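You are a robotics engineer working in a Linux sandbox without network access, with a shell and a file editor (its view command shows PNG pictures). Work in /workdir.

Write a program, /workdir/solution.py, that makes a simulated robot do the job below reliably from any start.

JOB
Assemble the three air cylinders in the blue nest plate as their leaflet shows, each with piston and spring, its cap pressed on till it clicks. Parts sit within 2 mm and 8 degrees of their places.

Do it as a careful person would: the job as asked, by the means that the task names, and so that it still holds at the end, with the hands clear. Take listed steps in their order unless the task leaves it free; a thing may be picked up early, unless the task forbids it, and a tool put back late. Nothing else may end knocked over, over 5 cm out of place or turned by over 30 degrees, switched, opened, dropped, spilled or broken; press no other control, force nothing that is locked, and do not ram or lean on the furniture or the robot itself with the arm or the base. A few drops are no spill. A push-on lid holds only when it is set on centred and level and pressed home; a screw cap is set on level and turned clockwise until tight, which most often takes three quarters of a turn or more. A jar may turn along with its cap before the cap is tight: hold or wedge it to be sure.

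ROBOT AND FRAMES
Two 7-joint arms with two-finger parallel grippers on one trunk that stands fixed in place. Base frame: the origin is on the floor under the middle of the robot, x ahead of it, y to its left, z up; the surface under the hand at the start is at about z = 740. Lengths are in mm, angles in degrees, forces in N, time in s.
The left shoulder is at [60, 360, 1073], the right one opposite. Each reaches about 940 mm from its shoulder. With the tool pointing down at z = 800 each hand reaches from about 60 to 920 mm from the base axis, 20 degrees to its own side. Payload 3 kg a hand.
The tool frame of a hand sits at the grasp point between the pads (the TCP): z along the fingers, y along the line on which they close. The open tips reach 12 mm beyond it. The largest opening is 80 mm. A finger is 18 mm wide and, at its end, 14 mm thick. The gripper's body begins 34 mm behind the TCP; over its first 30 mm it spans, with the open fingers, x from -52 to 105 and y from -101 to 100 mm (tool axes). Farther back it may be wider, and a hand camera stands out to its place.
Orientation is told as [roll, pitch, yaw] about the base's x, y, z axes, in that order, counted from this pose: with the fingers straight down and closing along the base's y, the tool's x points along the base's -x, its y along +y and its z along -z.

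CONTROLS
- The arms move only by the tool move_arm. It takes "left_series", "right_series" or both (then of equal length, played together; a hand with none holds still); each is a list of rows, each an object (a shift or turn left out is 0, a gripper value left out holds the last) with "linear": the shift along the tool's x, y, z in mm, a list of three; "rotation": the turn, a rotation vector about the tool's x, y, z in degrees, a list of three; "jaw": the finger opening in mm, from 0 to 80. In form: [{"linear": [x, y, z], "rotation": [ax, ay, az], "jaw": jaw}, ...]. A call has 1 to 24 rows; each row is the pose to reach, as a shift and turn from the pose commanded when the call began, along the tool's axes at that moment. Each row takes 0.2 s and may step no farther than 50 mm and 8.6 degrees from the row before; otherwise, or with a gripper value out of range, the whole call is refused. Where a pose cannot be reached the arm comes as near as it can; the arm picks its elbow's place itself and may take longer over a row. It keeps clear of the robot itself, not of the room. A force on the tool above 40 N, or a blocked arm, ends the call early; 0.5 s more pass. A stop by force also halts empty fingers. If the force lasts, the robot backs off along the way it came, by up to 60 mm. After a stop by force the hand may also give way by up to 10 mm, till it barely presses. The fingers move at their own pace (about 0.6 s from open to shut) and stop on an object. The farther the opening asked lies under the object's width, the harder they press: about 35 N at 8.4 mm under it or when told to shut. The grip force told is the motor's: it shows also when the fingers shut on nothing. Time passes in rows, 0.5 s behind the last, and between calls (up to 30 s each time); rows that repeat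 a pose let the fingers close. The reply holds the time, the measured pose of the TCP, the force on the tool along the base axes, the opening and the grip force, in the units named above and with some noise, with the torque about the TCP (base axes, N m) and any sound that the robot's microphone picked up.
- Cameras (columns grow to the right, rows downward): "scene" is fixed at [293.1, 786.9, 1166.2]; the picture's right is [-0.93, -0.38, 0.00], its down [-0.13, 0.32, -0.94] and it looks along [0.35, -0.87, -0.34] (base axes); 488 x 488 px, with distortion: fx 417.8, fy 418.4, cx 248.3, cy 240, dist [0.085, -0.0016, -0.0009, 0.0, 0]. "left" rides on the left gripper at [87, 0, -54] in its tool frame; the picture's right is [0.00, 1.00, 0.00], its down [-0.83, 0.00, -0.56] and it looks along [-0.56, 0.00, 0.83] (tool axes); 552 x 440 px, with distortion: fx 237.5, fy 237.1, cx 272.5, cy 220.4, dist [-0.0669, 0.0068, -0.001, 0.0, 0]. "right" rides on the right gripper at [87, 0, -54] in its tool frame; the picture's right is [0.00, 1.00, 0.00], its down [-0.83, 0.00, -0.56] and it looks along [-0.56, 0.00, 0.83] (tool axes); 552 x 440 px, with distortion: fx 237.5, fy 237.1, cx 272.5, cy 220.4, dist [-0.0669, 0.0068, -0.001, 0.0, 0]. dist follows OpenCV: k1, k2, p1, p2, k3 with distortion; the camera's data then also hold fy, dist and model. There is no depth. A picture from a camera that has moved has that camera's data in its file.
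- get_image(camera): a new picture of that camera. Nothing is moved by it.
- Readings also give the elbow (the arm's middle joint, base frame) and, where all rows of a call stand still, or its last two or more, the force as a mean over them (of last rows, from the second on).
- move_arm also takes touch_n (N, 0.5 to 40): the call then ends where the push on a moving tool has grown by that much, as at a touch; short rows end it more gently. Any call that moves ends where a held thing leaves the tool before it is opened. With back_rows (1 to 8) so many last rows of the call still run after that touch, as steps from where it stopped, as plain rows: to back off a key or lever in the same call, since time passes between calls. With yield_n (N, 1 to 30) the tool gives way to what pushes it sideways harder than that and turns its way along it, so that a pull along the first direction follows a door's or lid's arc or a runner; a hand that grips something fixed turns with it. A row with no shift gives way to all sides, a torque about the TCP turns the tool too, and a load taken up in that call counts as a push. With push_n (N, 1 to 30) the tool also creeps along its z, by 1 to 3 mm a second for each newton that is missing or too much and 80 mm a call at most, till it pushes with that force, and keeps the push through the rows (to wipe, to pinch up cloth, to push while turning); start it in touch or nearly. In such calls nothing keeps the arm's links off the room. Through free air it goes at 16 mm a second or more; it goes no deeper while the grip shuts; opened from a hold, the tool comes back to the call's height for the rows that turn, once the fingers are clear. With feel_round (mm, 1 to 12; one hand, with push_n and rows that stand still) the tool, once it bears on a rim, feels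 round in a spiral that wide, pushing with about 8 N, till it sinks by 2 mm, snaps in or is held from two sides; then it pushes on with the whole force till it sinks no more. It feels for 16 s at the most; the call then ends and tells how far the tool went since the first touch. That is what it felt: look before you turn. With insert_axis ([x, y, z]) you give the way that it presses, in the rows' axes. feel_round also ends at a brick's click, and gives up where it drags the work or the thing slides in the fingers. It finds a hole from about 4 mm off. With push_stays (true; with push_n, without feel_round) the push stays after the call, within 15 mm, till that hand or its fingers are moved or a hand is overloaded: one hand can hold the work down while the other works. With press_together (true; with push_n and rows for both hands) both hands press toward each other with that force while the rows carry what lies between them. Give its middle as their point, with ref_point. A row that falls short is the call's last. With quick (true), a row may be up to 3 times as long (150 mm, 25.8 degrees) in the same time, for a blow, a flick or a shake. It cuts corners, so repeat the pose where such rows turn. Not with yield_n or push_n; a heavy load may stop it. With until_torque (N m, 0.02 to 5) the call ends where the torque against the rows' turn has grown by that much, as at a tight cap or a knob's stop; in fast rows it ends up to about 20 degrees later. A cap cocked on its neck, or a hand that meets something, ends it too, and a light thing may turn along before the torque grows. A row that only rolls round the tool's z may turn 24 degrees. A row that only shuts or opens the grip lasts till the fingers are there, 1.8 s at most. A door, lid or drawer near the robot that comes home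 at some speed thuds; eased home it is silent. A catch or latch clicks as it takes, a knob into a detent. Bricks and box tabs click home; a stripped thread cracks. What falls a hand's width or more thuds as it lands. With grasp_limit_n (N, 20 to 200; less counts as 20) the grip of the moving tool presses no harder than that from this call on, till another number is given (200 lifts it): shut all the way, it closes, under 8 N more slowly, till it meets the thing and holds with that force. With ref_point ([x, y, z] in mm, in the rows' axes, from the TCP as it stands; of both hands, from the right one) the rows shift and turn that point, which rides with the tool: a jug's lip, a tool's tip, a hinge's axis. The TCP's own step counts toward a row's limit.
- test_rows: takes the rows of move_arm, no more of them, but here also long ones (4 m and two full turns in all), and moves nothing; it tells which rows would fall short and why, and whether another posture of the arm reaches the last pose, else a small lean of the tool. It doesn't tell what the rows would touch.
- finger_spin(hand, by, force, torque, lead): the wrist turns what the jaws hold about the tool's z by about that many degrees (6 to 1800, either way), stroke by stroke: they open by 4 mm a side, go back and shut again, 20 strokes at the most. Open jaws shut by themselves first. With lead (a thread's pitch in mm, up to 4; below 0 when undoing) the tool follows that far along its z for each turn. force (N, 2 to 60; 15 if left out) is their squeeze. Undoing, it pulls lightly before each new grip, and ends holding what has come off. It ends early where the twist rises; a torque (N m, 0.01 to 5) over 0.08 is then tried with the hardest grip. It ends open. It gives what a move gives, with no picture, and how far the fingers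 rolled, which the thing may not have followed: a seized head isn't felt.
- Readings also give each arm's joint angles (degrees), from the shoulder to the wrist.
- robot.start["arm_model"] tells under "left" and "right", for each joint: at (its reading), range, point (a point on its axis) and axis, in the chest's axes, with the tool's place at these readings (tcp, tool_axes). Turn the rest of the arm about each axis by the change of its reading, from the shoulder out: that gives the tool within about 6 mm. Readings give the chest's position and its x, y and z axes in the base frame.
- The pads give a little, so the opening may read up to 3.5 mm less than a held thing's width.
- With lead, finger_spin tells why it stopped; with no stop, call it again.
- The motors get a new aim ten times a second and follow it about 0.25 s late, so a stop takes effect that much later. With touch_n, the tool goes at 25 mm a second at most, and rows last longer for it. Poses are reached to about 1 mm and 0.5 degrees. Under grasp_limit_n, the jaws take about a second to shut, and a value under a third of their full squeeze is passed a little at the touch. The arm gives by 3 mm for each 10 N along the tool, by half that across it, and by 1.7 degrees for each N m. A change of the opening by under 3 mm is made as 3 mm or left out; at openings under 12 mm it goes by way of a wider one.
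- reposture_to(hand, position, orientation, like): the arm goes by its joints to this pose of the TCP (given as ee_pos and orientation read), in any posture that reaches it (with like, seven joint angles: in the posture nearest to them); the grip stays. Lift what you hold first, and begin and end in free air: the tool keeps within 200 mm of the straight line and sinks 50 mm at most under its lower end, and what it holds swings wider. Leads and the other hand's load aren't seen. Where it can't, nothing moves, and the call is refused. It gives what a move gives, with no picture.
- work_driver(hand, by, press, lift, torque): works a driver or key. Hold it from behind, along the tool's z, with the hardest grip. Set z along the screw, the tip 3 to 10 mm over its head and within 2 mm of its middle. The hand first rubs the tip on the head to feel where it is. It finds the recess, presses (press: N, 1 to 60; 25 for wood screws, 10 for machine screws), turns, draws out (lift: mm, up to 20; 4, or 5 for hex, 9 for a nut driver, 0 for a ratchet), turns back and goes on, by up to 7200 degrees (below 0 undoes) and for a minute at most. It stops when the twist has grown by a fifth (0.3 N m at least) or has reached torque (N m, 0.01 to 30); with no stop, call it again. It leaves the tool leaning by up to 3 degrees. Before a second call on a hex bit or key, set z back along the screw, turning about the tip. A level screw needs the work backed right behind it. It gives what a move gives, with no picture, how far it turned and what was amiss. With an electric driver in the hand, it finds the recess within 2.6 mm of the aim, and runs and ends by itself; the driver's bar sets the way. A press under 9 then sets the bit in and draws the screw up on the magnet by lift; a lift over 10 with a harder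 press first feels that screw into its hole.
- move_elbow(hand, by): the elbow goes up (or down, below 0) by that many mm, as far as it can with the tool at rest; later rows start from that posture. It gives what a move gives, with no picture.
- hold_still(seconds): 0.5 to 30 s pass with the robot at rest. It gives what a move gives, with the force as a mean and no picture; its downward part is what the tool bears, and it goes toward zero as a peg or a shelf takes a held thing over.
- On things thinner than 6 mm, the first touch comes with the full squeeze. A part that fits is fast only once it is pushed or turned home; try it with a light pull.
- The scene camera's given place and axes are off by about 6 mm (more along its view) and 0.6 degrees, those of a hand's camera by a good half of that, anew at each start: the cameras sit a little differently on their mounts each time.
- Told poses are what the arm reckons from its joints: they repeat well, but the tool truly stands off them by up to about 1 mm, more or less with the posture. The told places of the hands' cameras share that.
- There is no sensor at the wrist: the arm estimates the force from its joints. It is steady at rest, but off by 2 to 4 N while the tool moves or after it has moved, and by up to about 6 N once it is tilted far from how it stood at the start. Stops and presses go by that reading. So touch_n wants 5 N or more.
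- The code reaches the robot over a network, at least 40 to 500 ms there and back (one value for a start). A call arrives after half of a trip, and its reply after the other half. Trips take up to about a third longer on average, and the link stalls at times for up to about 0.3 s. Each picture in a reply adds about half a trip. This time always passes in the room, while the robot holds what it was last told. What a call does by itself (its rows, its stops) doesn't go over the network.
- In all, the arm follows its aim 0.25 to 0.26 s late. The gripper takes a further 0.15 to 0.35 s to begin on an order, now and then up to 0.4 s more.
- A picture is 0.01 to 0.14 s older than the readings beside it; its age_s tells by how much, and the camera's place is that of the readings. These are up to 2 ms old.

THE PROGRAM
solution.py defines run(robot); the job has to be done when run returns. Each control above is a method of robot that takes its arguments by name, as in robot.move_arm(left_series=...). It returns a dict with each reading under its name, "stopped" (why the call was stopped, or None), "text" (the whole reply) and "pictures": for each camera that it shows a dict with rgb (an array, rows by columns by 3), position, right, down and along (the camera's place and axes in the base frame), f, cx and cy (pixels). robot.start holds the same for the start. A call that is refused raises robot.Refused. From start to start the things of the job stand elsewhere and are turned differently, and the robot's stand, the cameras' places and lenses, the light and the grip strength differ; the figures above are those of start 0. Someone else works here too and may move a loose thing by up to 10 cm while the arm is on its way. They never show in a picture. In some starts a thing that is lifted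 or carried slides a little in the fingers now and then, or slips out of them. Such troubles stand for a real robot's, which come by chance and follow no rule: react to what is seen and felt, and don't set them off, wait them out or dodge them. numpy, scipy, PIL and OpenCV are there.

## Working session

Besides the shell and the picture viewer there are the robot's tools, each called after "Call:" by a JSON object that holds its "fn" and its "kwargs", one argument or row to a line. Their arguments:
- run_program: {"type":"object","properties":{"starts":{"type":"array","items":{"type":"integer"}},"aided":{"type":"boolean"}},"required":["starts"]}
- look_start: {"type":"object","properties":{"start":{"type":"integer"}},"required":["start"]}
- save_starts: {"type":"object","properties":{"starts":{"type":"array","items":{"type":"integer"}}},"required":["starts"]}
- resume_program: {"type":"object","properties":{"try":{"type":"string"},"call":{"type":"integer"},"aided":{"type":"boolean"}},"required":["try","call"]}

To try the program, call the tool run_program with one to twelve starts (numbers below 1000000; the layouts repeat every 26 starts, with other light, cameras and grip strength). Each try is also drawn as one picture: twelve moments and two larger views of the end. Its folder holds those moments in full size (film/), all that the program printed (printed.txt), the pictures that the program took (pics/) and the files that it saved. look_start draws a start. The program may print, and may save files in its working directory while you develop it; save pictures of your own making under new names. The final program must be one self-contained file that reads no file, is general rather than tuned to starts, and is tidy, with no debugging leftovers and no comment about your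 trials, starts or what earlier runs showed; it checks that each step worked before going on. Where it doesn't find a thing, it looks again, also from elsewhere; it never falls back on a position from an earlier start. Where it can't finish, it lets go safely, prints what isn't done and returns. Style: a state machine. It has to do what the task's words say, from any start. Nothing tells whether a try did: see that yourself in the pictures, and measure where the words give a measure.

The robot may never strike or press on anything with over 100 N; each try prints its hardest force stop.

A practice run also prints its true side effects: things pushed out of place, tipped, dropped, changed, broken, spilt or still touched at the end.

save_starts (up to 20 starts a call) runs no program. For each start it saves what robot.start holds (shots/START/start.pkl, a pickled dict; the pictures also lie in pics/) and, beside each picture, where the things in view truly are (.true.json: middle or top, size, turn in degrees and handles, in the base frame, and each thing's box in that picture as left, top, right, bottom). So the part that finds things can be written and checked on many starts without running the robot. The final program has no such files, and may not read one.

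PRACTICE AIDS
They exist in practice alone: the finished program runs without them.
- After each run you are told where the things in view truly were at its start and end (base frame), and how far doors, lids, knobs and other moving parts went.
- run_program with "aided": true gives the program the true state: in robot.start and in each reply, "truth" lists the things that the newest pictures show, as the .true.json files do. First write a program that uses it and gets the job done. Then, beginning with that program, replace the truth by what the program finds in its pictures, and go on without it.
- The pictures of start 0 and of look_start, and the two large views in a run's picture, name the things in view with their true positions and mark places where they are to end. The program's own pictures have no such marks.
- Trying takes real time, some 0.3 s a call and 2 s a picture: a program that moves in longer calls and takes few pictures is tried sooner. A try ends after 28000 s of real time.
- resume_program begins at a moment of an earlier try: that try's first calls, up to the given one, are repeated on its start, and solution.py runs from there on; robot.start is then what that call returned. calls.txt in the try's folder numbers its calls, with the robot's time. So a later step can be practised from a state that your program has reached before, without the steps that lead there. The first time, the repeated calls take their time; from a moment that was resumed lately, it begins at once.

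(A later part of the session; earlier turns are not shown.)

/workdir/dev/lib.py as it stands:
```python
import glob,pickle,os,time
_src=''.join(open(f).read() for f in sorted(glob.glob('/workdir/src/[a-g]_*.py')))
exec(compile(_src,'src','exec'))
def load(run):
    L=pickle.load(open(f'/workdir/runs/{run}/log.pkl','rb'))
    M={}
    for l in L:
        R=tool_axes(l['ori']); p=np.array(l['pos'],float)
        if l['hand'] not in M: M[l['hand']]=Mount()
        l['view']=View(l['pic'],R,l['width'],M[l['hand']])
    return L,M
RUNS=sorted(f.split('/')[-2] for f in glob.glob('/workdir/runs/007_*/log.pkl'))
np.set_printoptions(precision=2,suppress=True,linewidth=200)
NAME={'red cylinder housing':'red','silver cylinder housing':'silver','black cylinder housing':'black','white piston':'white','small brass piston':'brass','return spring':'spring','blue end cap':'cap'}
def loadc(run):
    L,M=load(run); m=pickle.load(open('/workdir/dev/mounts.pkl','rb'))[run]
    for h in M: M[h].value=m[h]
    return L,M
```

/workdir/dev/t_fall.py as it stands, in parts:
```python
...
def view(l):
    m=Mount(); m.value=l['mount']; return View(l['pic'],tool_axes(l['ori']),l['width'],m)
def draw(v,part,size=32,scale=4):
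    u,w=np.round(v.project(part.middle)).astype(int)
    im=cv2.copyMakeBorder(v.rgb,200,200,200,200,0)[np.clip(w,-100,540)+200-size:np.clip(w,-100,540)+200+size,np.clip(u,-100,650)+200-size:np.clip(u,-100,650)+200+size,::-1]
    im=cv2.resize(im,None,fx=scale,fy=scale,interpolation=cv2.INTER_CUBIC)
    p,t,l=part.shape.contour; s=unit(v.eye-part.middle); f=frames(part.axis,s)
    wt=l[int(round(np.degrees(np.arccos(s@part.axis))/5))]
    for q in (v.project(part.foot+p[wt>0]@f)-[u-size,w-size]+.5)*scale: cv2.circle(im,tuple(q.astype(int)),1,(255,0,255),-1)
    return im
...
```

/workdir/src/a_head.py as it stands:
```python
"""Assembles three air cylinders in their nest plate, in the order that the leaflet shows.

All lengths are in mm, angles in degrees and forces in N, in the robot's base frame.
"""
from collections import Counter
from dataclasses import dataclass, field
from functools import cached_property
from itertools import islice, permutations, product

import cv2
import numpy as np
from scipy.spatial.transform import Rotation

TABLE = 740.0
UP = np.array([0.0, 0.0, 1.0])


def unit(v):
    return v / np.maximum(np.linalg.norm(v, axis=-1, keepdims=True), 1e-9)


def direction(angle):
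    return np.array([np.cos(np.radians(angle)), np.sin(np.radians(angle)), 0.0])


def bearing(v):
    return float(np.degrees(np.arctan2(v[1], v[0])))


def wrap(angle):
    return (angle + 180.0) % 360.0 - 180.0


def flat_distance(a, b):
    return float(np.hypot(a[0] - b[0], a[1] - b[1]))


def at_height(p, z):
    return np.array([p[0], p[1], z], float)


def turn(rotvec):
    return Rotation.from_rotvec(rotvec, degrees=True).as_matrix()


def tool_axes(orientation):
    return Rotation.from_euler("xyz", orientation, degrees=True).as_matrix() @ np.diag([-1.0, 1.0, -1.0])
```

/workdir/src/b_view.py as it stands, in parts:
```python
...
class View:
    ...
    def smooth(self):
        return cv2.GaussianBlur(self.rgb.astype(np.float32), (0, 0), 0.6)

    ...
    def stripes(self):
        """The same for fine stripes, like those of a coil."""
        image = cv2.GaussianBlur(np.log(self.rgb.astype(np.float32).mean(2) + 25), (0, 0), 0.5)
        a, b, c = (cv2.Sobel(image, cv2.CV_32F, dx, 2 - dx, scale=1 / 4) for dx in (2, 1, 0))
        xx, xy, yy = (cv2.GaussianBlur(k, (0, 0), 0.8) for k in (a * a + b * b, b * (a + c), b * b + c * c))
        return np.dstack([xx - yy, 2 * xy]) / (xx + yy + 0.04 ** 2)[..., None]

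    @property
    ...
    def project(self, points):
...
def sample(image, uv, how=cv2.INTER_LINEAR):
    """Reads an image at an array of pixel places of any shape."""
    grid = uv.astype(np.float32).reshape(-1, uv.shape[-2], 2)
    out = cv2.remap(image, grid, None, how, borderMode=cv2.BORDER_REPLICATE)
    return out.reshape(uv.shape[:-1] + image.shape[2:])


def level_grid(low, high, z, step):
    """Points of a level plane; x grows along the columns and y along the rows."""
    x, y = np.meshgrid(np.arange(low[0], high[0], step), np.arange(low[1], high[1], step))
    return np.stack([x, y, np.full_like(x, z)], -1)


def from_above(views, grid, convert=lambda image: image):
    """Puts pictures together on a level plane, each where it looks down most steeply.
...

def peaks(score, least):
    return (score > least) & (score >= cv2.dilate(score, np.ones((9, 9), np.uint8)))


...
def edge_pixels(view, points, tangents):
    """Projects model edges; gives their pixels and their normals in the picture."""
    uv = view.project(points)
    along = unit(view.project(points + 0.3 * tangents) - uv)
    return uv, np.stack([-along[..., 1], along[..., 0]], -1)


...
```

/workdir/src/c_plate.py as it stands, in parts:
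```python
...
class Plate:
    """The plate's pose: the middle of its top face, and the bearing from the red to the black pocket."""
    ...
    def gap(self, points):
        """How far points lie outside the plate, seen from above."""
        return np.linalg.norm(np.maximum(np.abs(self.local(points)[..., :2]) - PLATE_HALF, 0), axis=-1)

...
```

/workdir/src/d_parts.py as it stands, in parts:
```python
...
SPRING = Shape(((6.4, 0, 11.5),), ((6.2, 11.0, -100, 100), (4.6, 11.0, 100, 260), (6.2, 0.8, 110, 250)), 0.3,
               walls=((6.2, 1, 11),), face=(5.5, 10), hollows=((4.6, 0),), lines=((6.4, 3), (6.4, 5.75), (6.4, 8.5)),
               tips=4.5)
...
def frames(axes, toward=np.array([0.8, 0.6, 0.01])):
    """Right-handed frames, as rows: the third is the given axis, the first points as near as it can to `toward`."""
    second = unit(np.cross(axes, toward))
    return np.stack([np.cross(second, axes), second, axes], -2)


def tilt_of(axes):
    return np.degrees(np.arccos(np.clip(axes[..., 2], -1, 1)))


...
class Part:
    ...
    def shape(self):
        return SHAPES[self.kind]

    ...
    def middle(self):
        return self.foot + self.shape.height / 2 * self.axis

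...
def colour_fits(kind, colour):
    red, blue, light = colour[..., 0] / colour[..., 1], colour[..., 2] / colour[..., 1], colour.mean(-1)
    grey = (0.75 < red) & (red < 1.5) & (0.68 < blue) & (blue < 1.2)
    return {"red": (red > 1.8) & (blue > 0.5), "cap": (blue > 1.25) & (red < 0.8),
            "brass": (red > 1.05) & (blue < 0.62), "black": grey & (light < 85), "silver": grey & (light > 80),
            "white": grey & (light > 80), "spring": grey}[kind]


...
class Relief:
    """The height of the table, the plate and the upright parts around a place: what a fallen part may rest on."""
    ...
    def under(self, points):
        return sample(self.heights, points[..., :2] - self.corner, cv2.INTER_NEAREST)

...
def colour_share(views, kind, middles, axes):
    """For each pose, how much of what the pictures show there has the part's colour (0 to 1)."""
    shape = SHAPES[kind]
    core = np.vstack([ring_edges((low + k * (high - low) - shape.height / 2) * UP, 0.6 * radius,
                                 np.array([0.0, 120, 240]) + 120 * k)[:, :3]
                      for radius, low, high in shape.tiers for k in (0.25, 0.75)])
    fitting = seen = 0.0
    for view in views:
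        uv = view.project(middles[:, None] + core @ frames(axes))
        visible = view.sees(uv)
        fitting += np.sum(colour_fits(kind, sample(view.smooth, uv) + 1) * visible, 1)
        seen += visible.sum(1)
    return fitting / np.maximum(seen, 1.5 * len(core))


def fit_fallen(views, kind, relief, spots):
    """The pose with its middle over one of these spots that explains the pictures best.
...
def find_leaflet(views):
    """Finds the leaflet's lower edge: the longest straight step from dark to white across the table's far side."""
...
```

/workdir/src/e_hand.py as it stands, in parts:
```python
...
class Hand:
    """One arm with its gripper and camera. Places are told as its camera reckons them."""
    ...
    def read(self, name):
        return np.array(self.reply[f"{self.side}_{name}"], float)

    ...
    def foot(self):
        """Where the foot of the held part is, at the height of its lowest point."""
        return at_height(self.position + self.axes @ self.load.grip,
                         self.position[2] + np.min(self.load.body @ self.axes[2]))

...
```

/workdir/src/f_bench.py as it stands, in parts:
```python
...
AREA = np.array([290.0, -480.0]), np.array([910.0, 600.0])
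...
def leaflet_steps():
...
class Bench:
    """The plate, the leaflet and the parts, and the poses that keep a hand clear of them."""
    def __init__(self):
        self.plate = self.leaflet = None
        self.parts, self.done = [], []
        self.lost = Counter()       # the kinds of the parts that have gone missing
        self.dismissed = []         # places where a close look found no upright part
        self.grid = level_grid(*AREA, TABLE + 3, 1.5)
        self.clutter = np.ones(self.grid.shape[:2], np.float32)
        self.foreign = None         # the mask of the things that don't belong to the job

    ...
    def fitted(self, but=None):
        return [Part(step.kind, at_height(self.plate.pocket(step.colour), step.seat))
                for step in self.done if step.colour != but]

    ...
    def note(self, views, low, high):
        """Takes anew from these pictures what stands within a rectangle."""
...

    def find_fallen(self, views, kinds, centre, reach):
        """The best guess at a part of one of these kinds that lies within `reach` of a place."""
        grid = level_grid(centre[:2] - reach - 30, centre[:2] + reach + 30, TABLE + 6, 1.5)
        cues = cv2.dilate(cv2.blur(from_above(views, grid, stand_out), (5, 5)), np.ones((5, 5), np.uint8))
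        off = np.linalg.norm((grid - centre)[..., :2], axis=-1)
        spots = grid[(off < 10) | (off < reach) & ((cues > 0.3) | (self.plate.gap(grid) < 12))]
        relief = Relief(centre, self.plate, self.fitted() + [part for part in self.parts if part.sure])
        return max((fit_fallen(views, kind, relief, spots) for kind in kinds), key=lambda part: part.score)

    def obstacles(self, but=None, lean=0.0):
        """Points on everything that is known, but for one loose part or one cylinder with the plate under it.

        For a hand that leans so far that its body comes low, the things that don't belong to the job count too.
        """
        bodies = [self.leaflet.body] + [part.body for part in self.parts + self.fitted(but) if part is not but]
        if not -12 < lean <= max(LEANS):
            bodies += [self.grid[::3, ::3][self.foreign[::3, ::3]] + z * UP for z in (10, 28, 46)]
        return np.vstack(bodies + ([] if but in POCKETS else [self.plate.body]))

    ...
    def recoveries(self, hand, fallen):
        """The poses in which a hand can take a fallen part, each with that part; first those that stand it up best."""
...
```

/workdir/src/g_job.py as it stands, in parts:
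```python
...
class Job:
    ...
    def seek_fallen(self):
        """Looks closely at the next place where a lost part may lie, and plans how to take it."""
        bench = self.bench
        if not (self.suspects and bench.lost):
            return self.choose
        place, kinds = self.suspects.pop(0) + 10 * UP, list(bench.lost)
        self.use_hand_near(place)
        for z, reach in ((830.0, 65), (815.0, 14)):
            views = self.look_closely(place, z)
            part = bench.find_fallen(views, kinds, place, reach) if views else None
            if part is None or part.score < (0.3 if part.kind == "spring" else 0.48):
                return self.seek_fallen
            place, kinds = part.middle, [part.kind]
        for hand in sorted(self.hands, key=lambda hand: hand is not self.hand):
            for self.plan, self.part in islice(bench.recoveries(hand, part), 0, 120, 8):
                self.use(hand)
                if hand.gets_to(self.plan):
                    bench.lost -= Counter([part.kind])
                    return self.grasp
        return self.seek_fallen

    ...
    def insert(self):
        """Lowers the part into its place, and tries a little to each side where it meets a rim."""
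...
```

```bash
cd /workdir; for s in 20 6; do echo "== $s"; cut -c1-190 runs/016_start$s/brief.txt; done; tail -22 runs/016_start20/printed.txt | cut -c1-220 | grep -v "^ *$"
```

```text
== 20
=== spring in hand again, drops so far 0 t=150
[0] search left t=161
fallen#51 spring [352.3 277.1 745.8] tilt 180 bear 89 score 0.40 true [([352.0, 277.0, 746.0], 0, -114.0)]
fallen#55 spring [352.2 277.2 745.8] tilt 180 bear 52 score 0.42 true [([352.0, 277.0, 746.0], 0, -114.0)]
=== spring in hand again, drops so far 1 t=224
[0] search left t=237
!! Blocked search spring [ 380.8 -149.5  821.7] carried 995 (this 0)
[0] back_off left t=241
!! Blocked inspect_part spring [451.2 -92.5 846.1] carried 995 (this 0)
[0] back_off left t=247
!! Blocked inspect_part spring [532.7 -55.7 850.4] carried 995 (this 0)
[0] back_off left t=252
!! Blocked inspect_part spring [594.5 -47.6 840.9] carried 995 (this 0)
[0] back_off left t=257
!! Blocked inspect_part spring [620.  -44.3 833.7] carried 995 (this 0)
[0] back_off left t=262
carried 995
== 6
=== spring in hand again, drops so far 0 t=160
[0] search left t=170
fallen#51 spring [ 603.9 -129.8  745.8] tilt 0 bear 0 score 0.44 true [([559.0, -164.0, 746.0], 0, 158.0), ([603.0, -130.0, 746.0], 0, 101.0)]
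fallen#55 spring [ 603.4 -129.6  745.8] tilt 180 bear 32 score 0.54 true [([559.0, -164.0, 746.0], 0, 158.0), ([603.0, -130.0, 746.0], 0, 101.0)]
=== spring in hand again, drops so far 1 t=239
[0] search right t=249
fallen#65 spring [ 365.8 -148.4  746.4] tilt 90 bear -102 score 0.26 true [([366.0, -149.0, 746.0], 90, -9.0)]
fallen#69 spring [420.1 -74.8 745.8] tilt 180 bear 0 score 0.55 true [([420.0, -75.0, 746.0], 0, -17.0)]
fallen#73 spring [419.9 -74.9 745.8] tilt 180 bear 124 score 0.52 true [([420.0, -75.0, 746.0], 0, -17.0)]
=== spring in hand again, drops so far 2 t=329
[0] search right t=338
fallen#83 spring [427.6  45.1 745.8] tilt 0 bear 0 score 0.51 true [([428.0, 45.0, 746.0], 0, -71.0)]
fallen#87 spring [427.4  45.2 745.8] tilt 0 bear 0 score 0.50 true [([428.0, 45.0, 746.0], 0, -71.0)]
=== spring in hand again, drops so far 3 t=403
[0] search right t=406
fallen#97 spring [426.7  45.5 745.8] tilt 180 bear 31 score 0.55 true [([427.0, 45.0, 746.0], 0, -77.0)]
fallen#101 spring [426.8  45.5 745.8] tilt 180 bear -51 score 0.51 true [([427.0, 45.0, 746.0], 0, -77.0)]
=== spring in hand again, drops so far 4 t=468
[0] search right t=478
fallen#111 spring [ 365.7 -148.8  746.4] tilt 90 bear 83 score 0.30 true [([366.0, -149.0, 746.0], 90, -9.0)]
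fallen#115 spring [360.1 -27.3 745.8] tilt 180 bear 8 score 0.53 true [([360.0, -27.0, 746.0], 0, -29.0)]
fallen#119 spring [360.2 -27.3 745.8] tilt 180 bear -176 score 0.50 true [([360.0, -27.0, 746.0], 0, -29.0)]
=== spring in hand again, drops so far 5 t=558
[0] search right t=568
fallen#129 spring [349.3  80.9 746.4] tilt 90 bear -101 score 0.33 true [([349.0, 81.0, 746.0], 90, -10.0)]
fallen#133 spring [348.9  80.9 746.4] tilt 90 bear 81 score 0.37 true [([349.0, 81.0, 746.0], 90, -10.0)]
=== spring in hand again, drops so far 6 t=646
[0] set_down left t=646
carried 1630
[0] inspect_part left t=248  spring [600. -28.]
  !! Blocked inspect_part spring [532.7 -55.7 850.4] carried 995 (this 0) 
[0] back_off left t=252  
[0] choose left t=253  
[0] inspect_part left t=253  spring [600. -28.]
  !! Blocked inspect_part spring [594.5 -47.6 840.9] carried 995 (this 0) 
[0] back_off left t=257  
[0] choose left t=258  
[0] inspect_part left t=258  spring [600. -28.]
  !! Blocked inspect_part spring [620.  -44.3 833.7] carried 995 (this 0) 
[0] back_off left t=262  
[0] report left t=262  
Stopped: the arm is blocked. Not fitted: spring of the red cylinder
[0] report left t=262   done 0 None
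```

```bash
cd /workdir; grep -n -A22 "drops so far 1" runs/016_start20/printed.txt | cut -c1-260; grep -n -A14 "fallen#133" runs/016_start6/printed.txt | cut -c1-200; python3 - <<'E'
import pickle,numpy as np
np.set_printoptions(precision=1,suppress=True)
L=pickle.load(open('runs/016_start20/log.pkl','rb'))
for i,l in enumerate(L[52:],52): print(i,l['tag'],l['hand'],l['pos'],l['ori'])
E
tail -25 runs/016_start20/calls.txt
```

```text
24:=== spring in hand again, drops so far 1 t=224
25-[0] let_go_of_nothing left t=234  
26-[0] search left t=237  
27-  !! Blocked search spring [ 380.8 -149.5  821.7] carried 995 (this 0) 
28-[0] back_off left t=241  
29-[0] choose left t=242  
30-[0] inspect_part left t=242  spring [600. -28.]
31-  !! Blocked inspect_part spring [451.2 -92.5 846.1] carried 995 (this 0) 
32-[0] back_off left t=247  
33-[0] choose left t=248  
34-[0] inspect_part left t=248  spring [600. -28.]
35-  !! Blocked inspect_part spring [532.7 -55.7 850.4] carried 995 (this 0) 
36-[0] back_off left t=252  
37-[0] choose left t=253  
38-[0] inspect_part left t=253  spring [600. -28.]
39-  !! Blocked inspect_part spring [594.5 -47.6 840.9] carried 995 (this 0) 
40-[0] back_off left t=257  
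41-[0] choose left t=258  
42-[0] inspect_part left t=258  spring [600. -28.]
43-  !! Blocked inspect_part spring [620.  -44.3 833.7] carried 995 (this 0) 
44-[0] back_off left t=262  
45-[0] report left t=262  
46-Stopped: the arm is blocked. Not fitted: spring of the red cylinder
75:    fallen#133 spring [348.9  80.9 746.4] tilt 90 bear 81 score 0.37 true [([349.0, 81.0, 746.0], 90, -10.0)]
76-[0] seek_fallen right t=615  
77-[0] choose right t=615  
78-[0] inspect_part left t=190  spring [ 602.5 -130. ]
79-    locate#134 ['spring'] [ 598.8 -123.2  740. ] d [-3.7  6.8] score 0.10 slant 13
80-[0] choose left t=630  
81-[0] inspect_part left t=630  spring [ 558.  -164.9]
82-    locate#135 ['spring'] [ 557.7 -164.2  740. ] d [-0.3  0.7] score 0.79 slant 16
83-[0] grasp left t=632 yaw -46 lean 0 
84-    locate#136 ['spring'] [ 560.4 -161.3  740. ] d [2.7 2.9] score 0.29 slant 51
85-=== spring in hand again, drops so far 6 t=646
86-[0] finish left t=646  
87-[0] set_down left t=646  
88-    put_down [ 500. -195.] yaw -52 lean 0 tilt 0
89-      call [ 500.6 -195.4  740. ] F [0.9, 2.2, 0.0] w 11.0 6 stopped in row 12 (left hand): TOUCH 
52 0 seek_fallen left [348.7 244.2 815.7] [  0.1  -0.1 -95.9]
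53 0 seek_fallen left [405.1 238.  815.5] [  0.    0.1 -36. ]
54 0 seek_fallen left [368.4 276.7 815.5] [ 0.  -0.1  4.1]
55 0 seek_fallen left [366.5 305.  815.2] [-0.3  0.  64.2]
56 0 grasp left [352.7 276.8 754.2] [ -0.1   0.1 -16. ]
155 238.1 s move_arm
156 239.0 s move_arm
157 239.8 s move_arm
158 240.5 s move_arm
159 241.3 s move_arm
160 242.4 s move_arm
161 244.1 s move_arm
162 244.8 s move_arm
163 246.3 s move_arm
164 247.1 s move_arm
165 248.2 s move_arm
166 249.8 s move_arm
167 250.5 s move_arm
168 251.3 s move_arm
169 252.0 s move_arm
170 253.2 s move_arm
171 254.8 s move_arm
172 255.5 s move_arm
173 256.3 s move_arm
174 257.0 s move_arm
175 258.2 s move_arm
176 259.5 s move_arm
177 260.2 s move_arm
178 261.0 s move_arm
179 261.8 s move_arm
```

View /workdir/runs/016_start20/film.png

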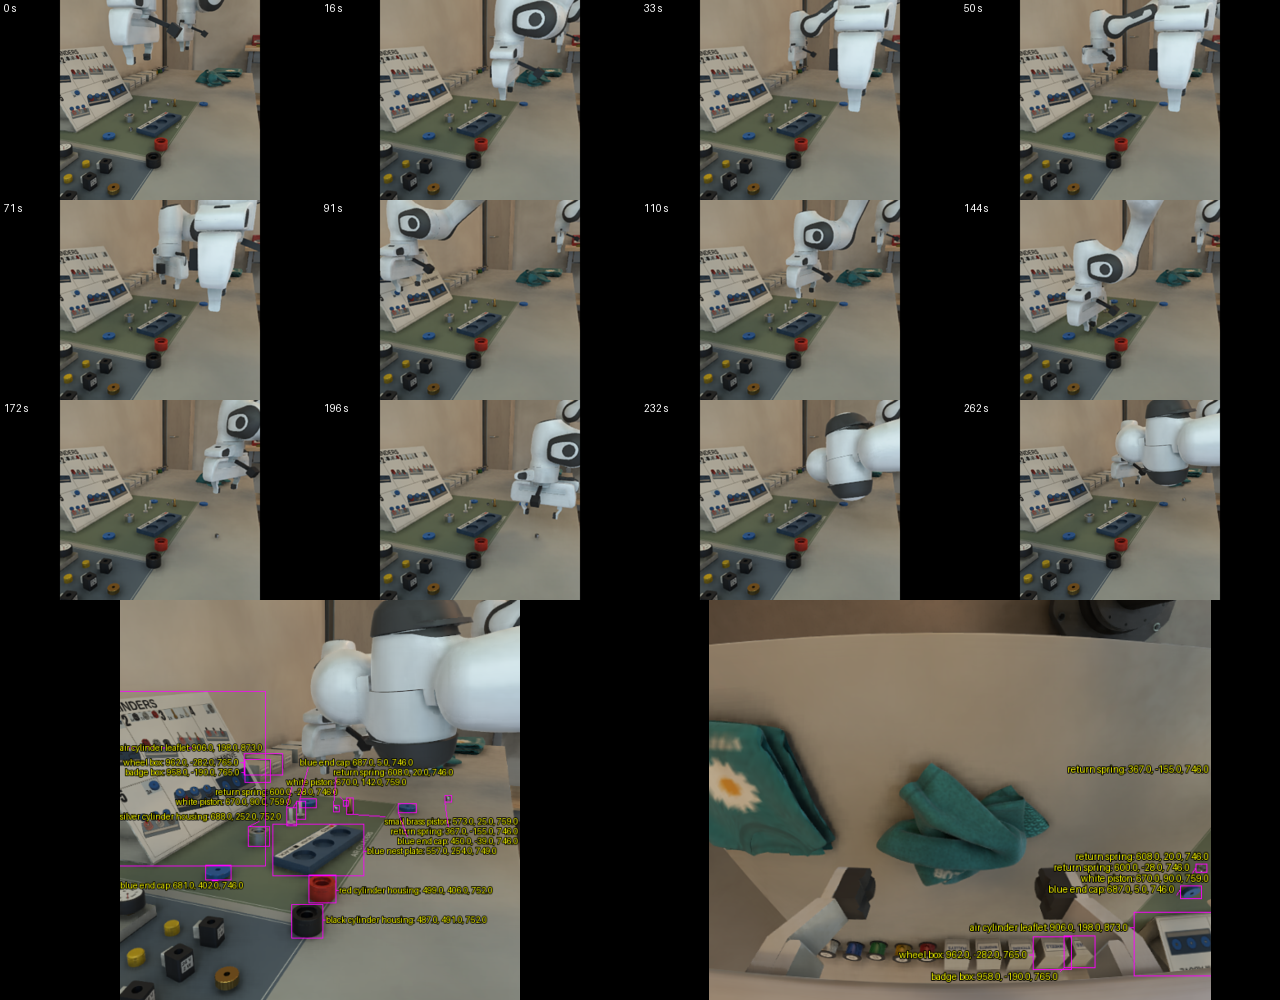

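```bash
cd /workdir; sed -n 145,156p runs/016_start20/calls.txt; cat > dev/x4.py <<'E'


def run(robot):
    def show(tag,r):
        print(tag,'t',r['time'],r['left_ee_pos'],r['left_orientation'],'J',r['left_joint angles'],'E',r['left_elbow'],[l for l in r['text'].split('\n') if not l.startswith(('left','right','chest','time'))])
    show('start',robot.start)
    print([(j['at'],j['range']) for j in robot.start['arm_model']['left']['joints']] if 'arm_model' in robot.start and 'joints' in robot.start['arm_model']['left'] else robot.start.get('arm_model'))
    r=robot.move_elbow(hand='left',by=400); show('elbow',r)
    r=robot.move_elbow(hand='left',by=400); show('elbow',r)
    try:
        p=np.array(r['left_ee_pos']); p[2]=900
        r=robot.reposture_to(hand='left',position=p.tolist(),orientation=[0,0,-58],like=[-58,20,0,100,0,57,0]); show('repost',r)
    except robot.Refused as e: print('refused',e)
E
cat src/a_head.py dev/x4.py > solution.py; python3 -c "
import pickle; s=pickle.load(open('/workdir/shots/20/start.pkl','rb')); print(s['arm_model']['left']); print(s['left_joint angles'],s['right_joint angles'])"
```

```text
145 221.6 s get_image
146 224.5 s move_arm
147 224.6 s test_rows
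148 225.6 s move_arm
149 230.0 s move_arm
150 232.5 s move_arm
151 233.6 s move_arm
152 235.0 s move_arm
153 235.9 s move_arm
154 237.3 s move_arm
155 238.1 s move_arm
156 239.0 s move_arm
{'at': [-9.74, -5.27, 0.71, 134.51, 0.08, 50.76, -9.05], 'range': [[-164.0, 164.0], [-99.0, 99.0], [-164.0, 164.0], [6.0, 174.0], [-164.0, 164.0], [-33.0, 179.0], [-209.0, 119.0]], 'point': [[60.0, 360.0, 0.0], [60.0, 360.0, 0.0], [31.4, 355.1, 314.7], [112.5, 368.0, 322.2], [457.8, 423.1, 143.3], [457.8, 423.1, 143.3], [544.7, 437.0, 36.3]], 'axis': [[0.0, 0.0, -1.0], [-0.1692, 0.9856, 0.0], [0.0906, 0.0156, -0.9958], [-0.157, 0.9876, 0.0011], [-0.7649, -0.1223, 0.6325], [-0.1578, 0.9875, 0.0001], [-0.0002, -0.0001, 1.0]], 'slides': [False, False, False, False, False, False, False], 'tcp': [544.7, 437.0, -63.7], 'tool_axes': [[-1.0, -0.0005, -0.0002], [-0.0006, 1.0, 0.0001], [0.0002, 0.0001, -1.0]]}
[-9.7, -5.3, 0.7, 134.5, 0.1, 50.8, -9.0] [20.8, 7.3, 4.3, 120.8, -0.7, 51.9, 25.5]
```

Call:
{"fn": "resume_program", "kwargs": {
  "try": "016_start20",
  "call": 154
}}

```text
start 20: the program ran to its end; ended at 246 s after 3 calls; force stops 0; side effects: none; picture: runs/017_start20/film.png
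truly, at the start (base frame, mm): blue nest plate middle [557.0, 254.0, 749.0], turned 78.0 degrees; red cylinder housing middle [499.0, 406.0, 752.0], turned -111.0 degrees; white piston middle [670.0, 90.0, 759.0], turned 163.0 degrees; return spring middle [600.0, -28.0, 746.0], turned 147.0 degrees; silver cylinder housing middle [688.0, 252.0, 752.0], turned 153.0 degrees; white piston middle [670.0, 142.0, 759.0], turned -125.0 degrees; return spring middle [608.0, 20.0, 746.0], turned -112.0 degrees; black cylinder housing middle [487.0, 491.0, 752.0], turned -23.0 degrees; small brass piston middle [573.0, 25.0, 759.0], turned 16.0 degrees; return spring middle [641.0, 328.0, 746.0], turned -154.0 degrees; blue end cap middle [681.0, 402.0, 746.0], turned -78.0 degrees; blue end cap middle [687.0, 5.0, 746.0], turned -166.0 degrees; blue end cap middle [450.0, -39.0, 746.0], turned -174.0 degrees; solenoid coil middle [592.0, 556.0, 754.0], turned -85.0 degrees; yellow coil cap middle [648.0, 555.0, 747.0], turned 90.0 degrees; pressure gauge middle [713.0, 555.0, 764.0], turned -90.0 degrees
truly, at the end (base frame, mm): blue nest plate middle [557.0, 254.0, 749.0], turned 78.0 degrees; red cylinder housing middle [499.0, 406.0, 752.0], turned -111.0 degrees; white piston middle [670.0, 90.0, 759.0], turned 163.0 degrees; return spring middle [600.0, -28.0, 746.0], turned 147.0 degrees; silver cylinder housing middle [688.0, 252.0, 752.0], turned 153.0 degrees; white piston middle [670.0, 142.0, 759.0], turned -125.0 degrees; return spring middle [608.0, 20.0, 746.0], turned -112.0 degrees; black cylinder housing middle [487.0, 491.0, 752.0], turned -23.0 degrees; small brass piston middle [573.0, 25.0, 759.0], turned 16.0 degrees; return spring middle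 [367.0, -155.0, 746.0], turned -82.0 degrees; blue end cap middle [681.0, 402.0, 746.0], turned -78.0 degrees; blue end cap middle [687.0, 5.0, 746.0], turned -166.0 degrees; blue end cap middle [450.0, -39.0, 746.0], turned -174.0 degrees
start t 237.3 [380.3, -150.0, 819.6] [-0.2, 42.1, 28.3] J [163.7, -91.1, -103.0, 104.8, -52.6, 62.4, 102.5] E [385.0, 371.0, 1048.1] []
{'left': {'at': [-9.74, -5.27, 0.71, 134.51, 0.08, 50.76, -9.05], 'range': [[-164.0, 164.0], [-99.0, 99.0], [-164.0, 164.0], [6.0, 174.0], [-164.0, 164.0], [-33.0, 179.0], [-209.0, 119.0]], 'point': [[60.0, 360.0, 0.0], [60.0, 360.0, 0.0], [31.4, 355.1, 314.7], [112.5, 368.0, 322.2], [457.8, 423.1, 143.3], [457.8, 423.1, 143.3], [544.7, 437.0, 36.3]], 'axis': [[0.0, 0.0, -1.0], [-0.1692, 0.9856, 0.0], [0.0906, 0.0156, -0.9958], [-0.157, 0.9876, 0.0011], [-0.7649, -0.1223, 0.6325], [-0.1578, 0.9875, 0.0001], [-0.0002, -0.0001, 1.0]], 'slides': [False, False, False, False, False, False, False], 'tcp': [544.7, 437.0, -63.7], 'tool_axes': [[-1.0, -0.0005, -0.0002], [-0.0006, 1.0, 0.0001], [0.0002, 0.0001, -1.0]]}, 'right': {'at': [20.81, 7.32, 4.32, 120.77, -0.72, 51.95, 25.52], 'range': [[-164.0, 164.0], [-99.0, 99.0], [-164.0, 164.0], [6.0, 174.0], [-164.0, 164.0], [-33.0, 179.0], [-209.0, 119.0]], 'point': [[60.0, -360.0, 0.0], [60.0, -360.0, 0.0], [97.6, -345.7, 313.4], [171.7, -310.9, 302.9], [490.8, -159.6, 131.1], [490.8, -159.6, 131.1], [570.2, -121.7, 24.1]], 'axis': [[0.0, 0.0, 1.0], [-0.3553, 0.9347, 0.0], [0.1191, 0.0453, 0.9919], [-0.4241, 0.9055, 0.0096], [0.7104, 0.3393, -0.6166], [-0.4312, 0.9023, -0.0003], [0.0, -0.0004, -1.0]], 'slides': [False, False, False, False, False, False, False], 'tcp': [570.2, -121.7, -75.9], 'tool_axes': [[-1.0, -0.0004, 0.0], [-0.0004, 1.0, -0.0004], [0.0, -0.0004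, -1.0]]}}
elbow t 238.1 [380.3, -150.0, 819.6] [-0.2, 42.1, 28.3] J [163.7, -91.1, -103.0, 104.8, -52.6, 62.4, 102.5] E [385.0, 371.0, 1048.1] []
elbow t 239.0 [380.3, -150.0, 819.6] [-0.2, 42.1, 28.3] J [163.7, -91.1, -103.0, 104.8, -52.6, 62.4, 102.5] E [385.0, 371.0, 1048.1] []
repost t 246.2 [380.1, -150.5, 899.9] [-0.2, -0.2, -58.2] J [3.4, 39.7, 59.4, 113.1, -43.3, 52.8, 27.1] E [289.9, 274.9, 1289.0] []
```

```bash
cd /workdir; cat > dev/t_f4.py <<'E'
import sys; sys.path.insert(0,'dev')
from t_fall import *
def cases(run):
    L=pickle.load(open(f'runs/{run}/log.pkl','rb'))
    for i,l in enumerate(L):
        if 'fallen' in l:
            f=l['fallen']; ls=L[i+1-f['n']:i+1]
            b=Bench(); b.plate=Plate(*l['plate']); b.done=leaflet_steps()[:int(l['tag'].split()[0])]; b.parts=[Part(*p) for p in l['parts']]
            yield i,b,[view(x) for x in ls],f,ls
if __name__=='__main__':
    rows=[]
    for run,ids in (('016_start6',(65,111,129,133,73)),('015_start12',(75,))):
        for i,b,vs,f,ls in cases(run):
            if i in ids:
                p=b.find_fallen(vs,['spring'],f['centre'],f['reach']); print(i,p.middle,p.score)
                rows.append(np.hstack([np.hstack([draw(v,p,20,4),draw(v,Part('spring',p.foot),20,4)*0+cv2.resize(v.rgb[...,::-1][int(round(v.project(p.middle)[1]))-20:int(round(v.project(p.middle)[1]))+20,int(round(v.project(p.middle)[0]))-20:int(round(v.project(p.middle)[0]))+20],None,fx=4,fy=4,interpolation=cv2.INTER_CUBIC)]) for v in (vs+vs)[:4]]))
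    cv2.imwrite('/tmp/s.png',np.vstack(rows))
E
python3 dev/t_f4.py
```

```text
65 [ 365.78 -148.42  746.4 ] 0.2636073429858497
73 [419.89 -74.86 745.75] 0.5201403642054186
111 [ 365.66 -148.82  746.4 ] 0.29921492687967083
129 [349.3   80.93 746.4 ] 0.3302277718180064
133 [348.95  80.87 746.4 ] 0.36846352714436964
75 [545.29 136.07 769.53] 0.34323540070887637
```

View /tmp/s.png

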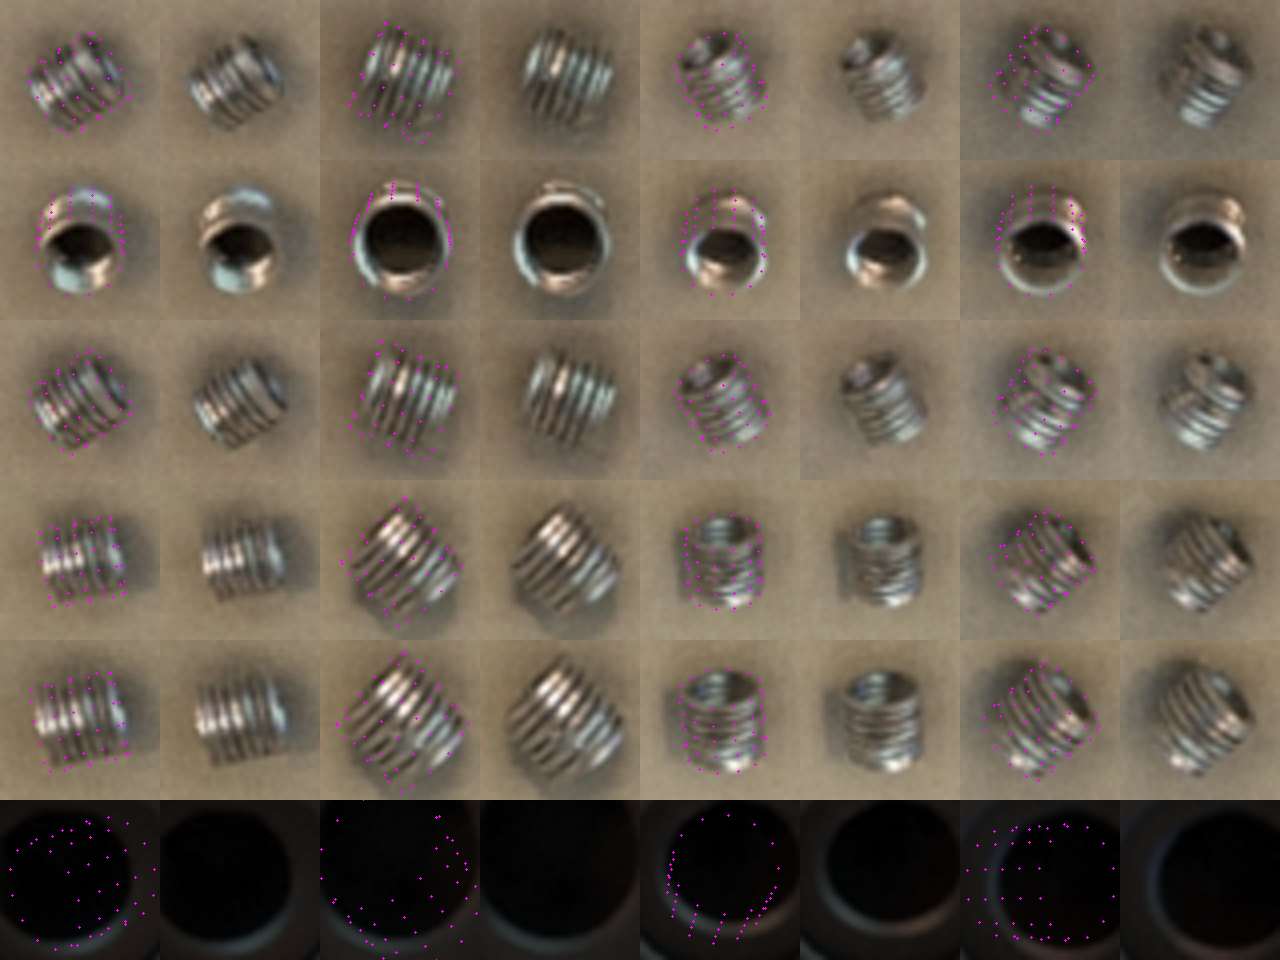

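```bash
cd /workdir; cat > dev/t_f5.py <<'E'
import sys; sys.path.insert(0,'dev')
from t_f4 import *
import lib
C=[]
for run,ids in (('016_start6',(65,111,129,133,73,51)),('016_start20',(51,)),('015_start12',(63,71,75,79,83)),('015_start2',(77,))):
    for i,b,vs,f,ls in cases(run):
        if i in ids: C.append((run[-2:],i,b,vs,f))
def parts(b,vs,p):
    rel=Relief(p.middle,b.plate,b.fitted())
    out=[]
    pts,tan,ln=SPRING.contour
    for floor in (0.04,0.02):
      for rad in (1,0.92):
        ring=wall=wr=ww=0
        for v in vs:
            image = cv2.GaussianBlur(np.log(v.rgb.astype(np.float32).mean(2) + 25), (0, 0), 0.5)
            a, b_, c = (cv2.Sobel(image, cv2.CV_32F, dx, 2 - dx, scale=1 / 4) for dx in (2, 1, 0))
            xx, xy, yy = (cv2.GaussianBlur(k, (0, 0), 0.8) for k in (a * a + b_ * b_, b_ * (a + c), b_ * b_ + c * c))
            st=np.dstack([xx - yy, 2 * xy]) / (xx + yy + floor ** 2)[..., None]
            s=unit(v.eye-p.middle); fr=frames(p.axis,s); e=p.foot+(pts*[rad,rad,1])@fr
            uv,n=edge_pixels(v,e,tan@fr); d=np.stack([n[:,0]**2-n[:,1]**2,2*n[:,0]*n[:,1]],-1)
            w=ln[int(round(np.degrees(np.arccos(s@p.axis))/5))]
            isw=tan[:,2]>0.5
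            ring+=np.sum((w*np.sum(sample(st,uv)*d,-1))[~isw]); wr+=w[~isw].sum()
            wall+=np.sum((w*np.sum(sample(v.grain,uv)*d,-1))[isw]); ww+=w[isw].sum()
        out.append('%.2f/%.2f'%(ring/wr,wall/ww))
    tex=[]
    for v in vs:
        g=np.log(v.smooth.mean(2)+25); sd=np.sqrt(np.maximum(cv2.blur(g*g,(5,5))-cv2.blur(g,(5,5))**2,0))
        core=p.middle+np.array([[0,0,0],[3,0,0],[-3,0,0],[0,3,0],[0,-3,0],[0,0,3],[0,0,-3.]])
        tex.append(np.round(np.percentile(sample(sd,v.project(core)),[15,50]),2))
    return out,np.mean(tex,0)
for r,i,b,vs,f in C:
    p=b.find_fallen(vs,['spring'],f['centre'],f['reach']); print(r,i,p.middle,'tilt %.0f score %.2f'%(tilt_of(p.axis),p.score),*parts(b,vs,p))
E
python3 dev/t_f5.py
```

```text
t6 51 [ 603.89 -129.79  745.75] tilt 0 score 0.44 ['0.51/0.30', '0.51/0.32', '0.55/0.30', '0.55/0.32'] [0.18 0.25]
t6 65 [ 365.78 -148.42  746.4 ] tilt 90 score 0.26 ['0.36/0.50', '0.38/0.51', '0.40/0.50', '0.42/0.51'] [0.1  0.12]
t6 73 [419.89 -74.86 745.75] tilt 180 score 0.52 ['0.59/0.20', '0.62/0.29', '0.64/0.20', '0.66/0.29'] [0.15 0.26]
t6 111 [ 365.66 -148.82  746.4 ] tilt 90 score 0.30 ['0.40/0.49', '0.43/0.41', '0.44/0.49', '0.46/0.41'] [0.09 0.11]
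t6 129 [349.3   80.93 746.4 ] tilt 90 score 0.33 ['0.44/0.40', '0.46/0.25', '0.48/0.40', '0.50/0.25'] [0.08 0.12]
t6 133 [348.95  80.87 746.4 ] tilt 90 score 0.37 ['0.52/0.49', '0.54/0.41', '0.56/0.49', '0.57/0.41'] [0.08 0.13]
20 51 [352.29 277.11 745.75] tilt 180 score 0.40 ['0.46/0.37', '0.51/0.48', '0.53/0.37', '0.57/0.48'] [0.15 0.23]
12 63 [577.88  87.82 763.  ] tilt 3 score 0.26 ['0.30/0.18', '0.29/0.28', '0.33/0.18', '0.32/0.28'] [0.14 0.2 ]
12 71 [545.87 138.07 769.58] tilt 124 score 0.39 ['0.39/0.36', '0.39/0.26', '0.44/0.36', '0.44/0.26'] [0.01 0.02]
12 75 [545.29 136.07 769.53] tilt 131 score 0.34 ['0.39/0.45', '0.35/0.35', '0.45/0.45', '0.41/0.35'] [0.01 0.02]
12 79 [537.75  76.19 773.74] tilt 47 score 0.38 ['0.42/0.52', '0.35/0.45', '0.51/0.52', '0.44/0.45'] [0.03 0.03]
12 83 [545.55  70.33 774.16] tilt 129 score 0.31 ['0.37/0.00', '0.34/-0.07', '0.40/0.00', '0.37/-0.07'] [0.04 0.06]
t2 77 [493.49 117.38 745.75] tilt 0 score 0.35 ['0.39/0.39', '0.38/0.36', '0.42/0.39', '0.41/0.36'] [0.11 0.17]
```

```bash
cd /workdir; cat > dev/t_f6.py <<'E'
import sys; sys.path.insert(0,'dev')
from t_f4 import *
C=[]
for run,ids in (('016_start6',(65,111,129,133,73,51)),('016_start20',(51,)),('015_start12',(63,)),('015_start2',(77,))):
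    for i,b,vs,f,ls in cases(run):
        if i in ids: C.append((run[-2:],i,b,vs,f))
rows=[]
for r,i,b,vs,f in C:
    p=b.find_fallen(vs,['spring'],f['centre'],f['reach'])
    rel=Relief(p.middle,b.plate,b.fitted())
    g=level_grid(p.middle[:2]-20,p.middle[:2]+20,0,0.5); g[...,2]=rel.under(g)
    ims=[np.log(sample(v.smooth,v.project(g)).mean(-1)+25) for v in vs]
    out=[]
    for s0,s1 in ((1,5),(1.5,6),(2,10),(1,3)):
        hp=np.array([(cv2.GaussianBlur(m,(0,0),s0)-cv2.GaussianBlur(m,(0,0),s1))[26:54,26:54] for m in ims])
        out.append((hp.mean(0)**2).sum()/(hp**2).mean(0).sum())
    print(r,i,p.middle,'%.2f'%p.score,np.array(out))
    rows.append(np.hstack([sample(v.rgb[...,::-1].copy(),v.project(g)) for v in (vs+vs)[:4]]))
cv2.imwrite('/tmp/s.png',cv2.resize(np.vstack(rows),None,fx=1.3,fy=1.3))
E
python3 dev/t_f6.py
```

```text
t6 51 [ 603.89 -129.79  745.75] 0.44 [0.42 0.44 0.51 0.4 ]
t6 65 [ 365.78 -148.42  746.4 ] 0.26 [0.38 0.43 0.55 0.33]
t6 73 [419.89 -74.86 745.75] 0.52 [0.38 0.4  0.5  0.36]
t6 111 [ 365.66 -148.82  746.4 ] 0.30 [0.34 0.4  0.56 0.28]
t6 129 [349.3   80.93 746.4 ] 0.33 [0.33 0.38 0.53 0.28]
t6 133 [348.95  80.87 746.4 ] 0.37 [0.33 0.37 0.52 0.27]
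20 51 [352.29 277.11 745.75] 0.40 [0.31 0.34 0.48 0.29]
12 63 [577.88  87.82 763.  ] 0.26 [0.84 0.87 0.9  0.81]
t2 77 [493.49 117.38 745.75] 0.35 [0.98 0.98 0.99 0.97]
```

View /tmp/s.png

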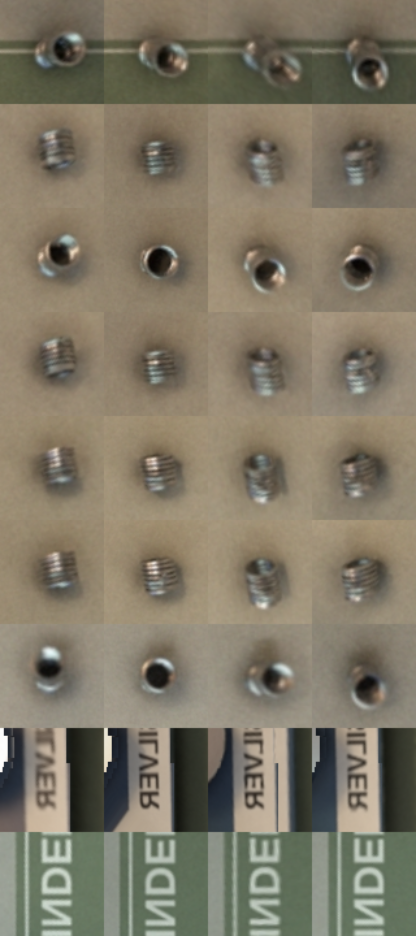

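```bash
cd /workdir; python3 - <<'E'
p='src/b_view.py'; s=open(p).read()
s=s.replace('''(xx + yy + 0.04 ** 2)[..., None]
''','''(xx + yy + 0.025 ** 2)[..., None]

    @cached_property
    def roughness(self):
        """How much the brightness varies close around each pixel."""
        image = np.log(self.smooth.mean(2) + 25)
        return np.sqrt(np.abs(cv2.blur(image ** 2, (5, 5)) - cv2.blur(image, (5, 5)) ** 2))
''')
s=s.replace('''def peaks(score''','''def lies_flat(views, grid):
    """The mask of the places on a surface whose pattern is the same from all sides, as that of print is."""
    images = [np.log(sample(view.smooth, view.project(grid)).mean(-1) + 25) for view in views]
    detail = np.array([cv2.GaussianBlur(image, (0, 0), 0.5) - cv2.GaussianBlur(image, (0, 0), 2) for image in images])
    return cv2.blur(detail.mean(0) ** 2, (9, 9)) > 0.62 * cv2.blur((detail ** 2).mean(0), (9, 9))


def peaks(score''')
open(p,'w').write(s)
p='src/d_parts.py'; s=open(p).read()
s=s.replace('''        fitting += np.sum(colour_fits(kind, sample(view.smooth, uv) + 1) * visible, 1)
''','''        fits = colour_fits(kind, sample(view.smooth, uv) + 1)
        if shape is SPRING:
            fits &= sample(view.roughness, uv) > 0.06
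        fitting += np.sum(fits * visible, 1)
''')
s=s.replace('''"""For each pose, how much of what the pictures show there has the part's colour (0 to 1)."""''','''"""For each pose, how much of what the pictures show there has the part's colour and surface (0 to 1)."""''')
open(p,'w').write(s)
p='src/f_bench.py'; s=open(p).read()
a=s.index("    def find_fallen"); b=s.index("    def obstacles")
s=s[:a]+'''    def find_fallen(self, views, kinds, centre, reach):
        """The best guess at a part of one of these kinds that lies within `reach` of a place; None if there is none."""
        relief = Relief(centre, self.plate, self.fitted() + [part for part in self.parts if part.sure])
        grid = level_grid(centre[:2] - reach - 30, centre[:2] + reach + 30, TABLE + 6, 1.5)
        cues = cv2.dilate(cv2.blur(from_above(views, grid, stand_out), (5, 5)), np.ones((5, 5), np.uint8))
        grid[..., 2] = relief.under(grid)
        off = np.linalg.norm((grid - centre)[..., :2], axis=-1)
        likely = (off < 10) | (off < reach) & ((cues > 0.3) | (self.plate.gap(grid) < 12))
        for place in self.tried_in_vain:
            likely &= np.linalg.norm((grid - place)[..., :2], axis=-1) > 9
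        masks = {kind: likely & ~lies_flat(views, grid) if kind == "spring" else likely for kind in kinds}
        found = [fit_fallen(views, kind, relief, grid[mask]) for kind, mask in masks.items() if mask.any()]
        return max((part for part in found if part.score > part.shape.likely * 0.72),
                   key=lambda part: part.score, default=None)

'''+s[b:]
s=s.replace('''        self.grid = level_grid(*AREA''','''        self.tried_in_vain = []     # places where the fingers found no fallen part
        self.grid = level_grid(*AREA''')
open(p,'w').write(s)
p='src/g_job.py'; s=open(p).read()
s=s.replace('''            if part is None or part.score < (0.3 if part.kind == "spring" else 0.48):''','''            if part is None:''')
open(p,'w').write(s)
E
cat > dev/t_f7.py <<'E'
import sys; sys.path.insert(0,'dev')
from t_f4 import *
for run in sys.argv[1:]:
    for i,b,vs,f,ls in cases(run):
        t=time.time(); p=b.find_fallen(vs,['spring'],f['centre'],f['reach'])
        print(run,i,p and (p.middle,'tilt %.0f score %.2f'%(tilt_of(p.axis),p.score)),'%.1fs'%(time.time()-t))
        if i>111 and '015' in run: break
E
python3 dev/t_f7.py 016_start6 015_start12 015_start2 | cut -c1-120
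cat > dev/t_plan2.py <<'E'
import sys; sys.path.insert(0,'dev')
from t_f4 import *
def bench_of(run,i):
    L=pickle.load(open(f'runs/{run}/log.pkl','rb'))
    M={l['hand']:l['mount'] for l in L}
    for l in L: l['mount']=M[l['hand']]
    vs=[view(l) for l in L[:41] if l['tag'].endswith('survey') or l['pos'][2]>880 and l['pos'][0]>700]
    b=Bench(); b.leaflet=find_leaflet(vs); b.plate=Plate(*L[41]['plate']); b.note(vs,*AREA)
    b.plate=Plate(*L[i]['plate']); b.parts=[Part(*p) for p in L[i]['parts']]; b.done=leaflet_steps()[:int(L[i]['tag'].split()[0])]
    class Rb: start=pickle.load(open('shots/8/start.pkl','rb'))
    return b,Hand(Rb,'left'),Hand(Rb,'right')
if __name__=='__main__':
    b,hl,hr=bench_of('016_start6',133)
    print([(p.kind,p.foot[:2],round(p.score,2)) for p in b.parts if flat_distance(p.foot,[349,81])<150])
    p=Part('spring',np.array([349,81,746.4])-5.75*direction(81),.37,direction(81))
    for h in (hl,hr):
        for pose,q in islice(b.recoveries(h,p),0,120,20): print(h.side,pose.position,round(pose.yaw),pose.lean)
E
python3 dev/t_plan2.py
```

```text
016_start6 51 (array([ 603.86, -129.77,  745.75]), 'tilt 180 score 0.47') 1.8s
016_start6 55 (array([ 603.4 , -129.61,  745.75]), 'tilt 180 score 0.57') 1.5s
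016_start6 65 (array([ 365.83, -148.49,  746.4 ]), 'tilt 90 score 0.29') 1.7s
016_start6 69 (array([420.1 , -74.82, 745.75]), 'tilt 0 score 0.59') 1.8s
016_start6 73 (array([419.87, -74.84, 745.75]), 'tilt 180 score 0.56') 1.6s
016_start6 83 (array([427.58,  44.98, 745.75]), 'tilt 0 score 0.54') 1.6s
016_start6 87 (array([427.33,  45.2 , 745.75]), 'tilt 180 score 0.55') 1.6s
016_start6 97 (array([426.71,  45.55, 745.75]), 'tilt 180 score 0.59') 1.5s
016_start6 101 (array([426.83,  45.46, 745.75]), 'tilt 180 score 0.56') 1.7s
016_start6 111 (array([ 365.22, -150.15,  746.4 ]), 'tilt 90 score 0.32') 1.7s
016_start6 115 (array([360.09, -27.28, 745.75]), 'tilt 180 score 0.57') 1.6s
016_start6 119 (array([360.15, -27.34, 745.75]), 'tilt 0 score 0.54') 1.7s
016_start6 129 (array([349.33,  81.01, 746.4 ]), 'tilt 90 score 0.36') 1.7s
016_start6 133 (array([348.89,  80.52, 746.4 ]), 'tilt 90 score 0.39') 1.7s
015_start12 63 (array([578.59,  91.55, 763.32]), 'tilt 84 score 0.28') 2.8s
015_start12 67 None 1.5s
015_start12 71 (array([545.79, 137.26, 768.97]), 'tilt 129 score 0.44') 3.7s
015_start12 75 (array([546.07, 133.25, 772.15]), 'tilt 74 score 0.29') 1.9s
015_start12 79 (array([535.66,  75.78, 774.52]), 'tilt 132 score 0.41') 3.1s
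015_start12 83 (array([545.84,  72.28, 773.08]), 'tilt 43 score 0.33') 1.4s
015_start12 131 (array([601.17, 247.72, 746.4 ]), 'tilt 90 score 0.37') 2.1s
015_start2 77 None 0.1s
015_start2 81 None 2.1s
015_start2 85 (array([395.75,  50.82, 746.4 ]), 'tilt 90 score 0.28') 2.4s
015_start2 89 (array([390.4,  54.4, 746.4]), 'tilt 90 score 0.27') 1.3s
015_start2 111 (array([592.52,  68.05, 746.4 ]), 'tilt 90 score 0.26') 2.3s
015_start2 115 (array([591.47,  69.38, 745.75]), 'tilt 180 score 0.24') 1.4s
[('spring', array([351.5 ,  79.19]), 0.31)]
```

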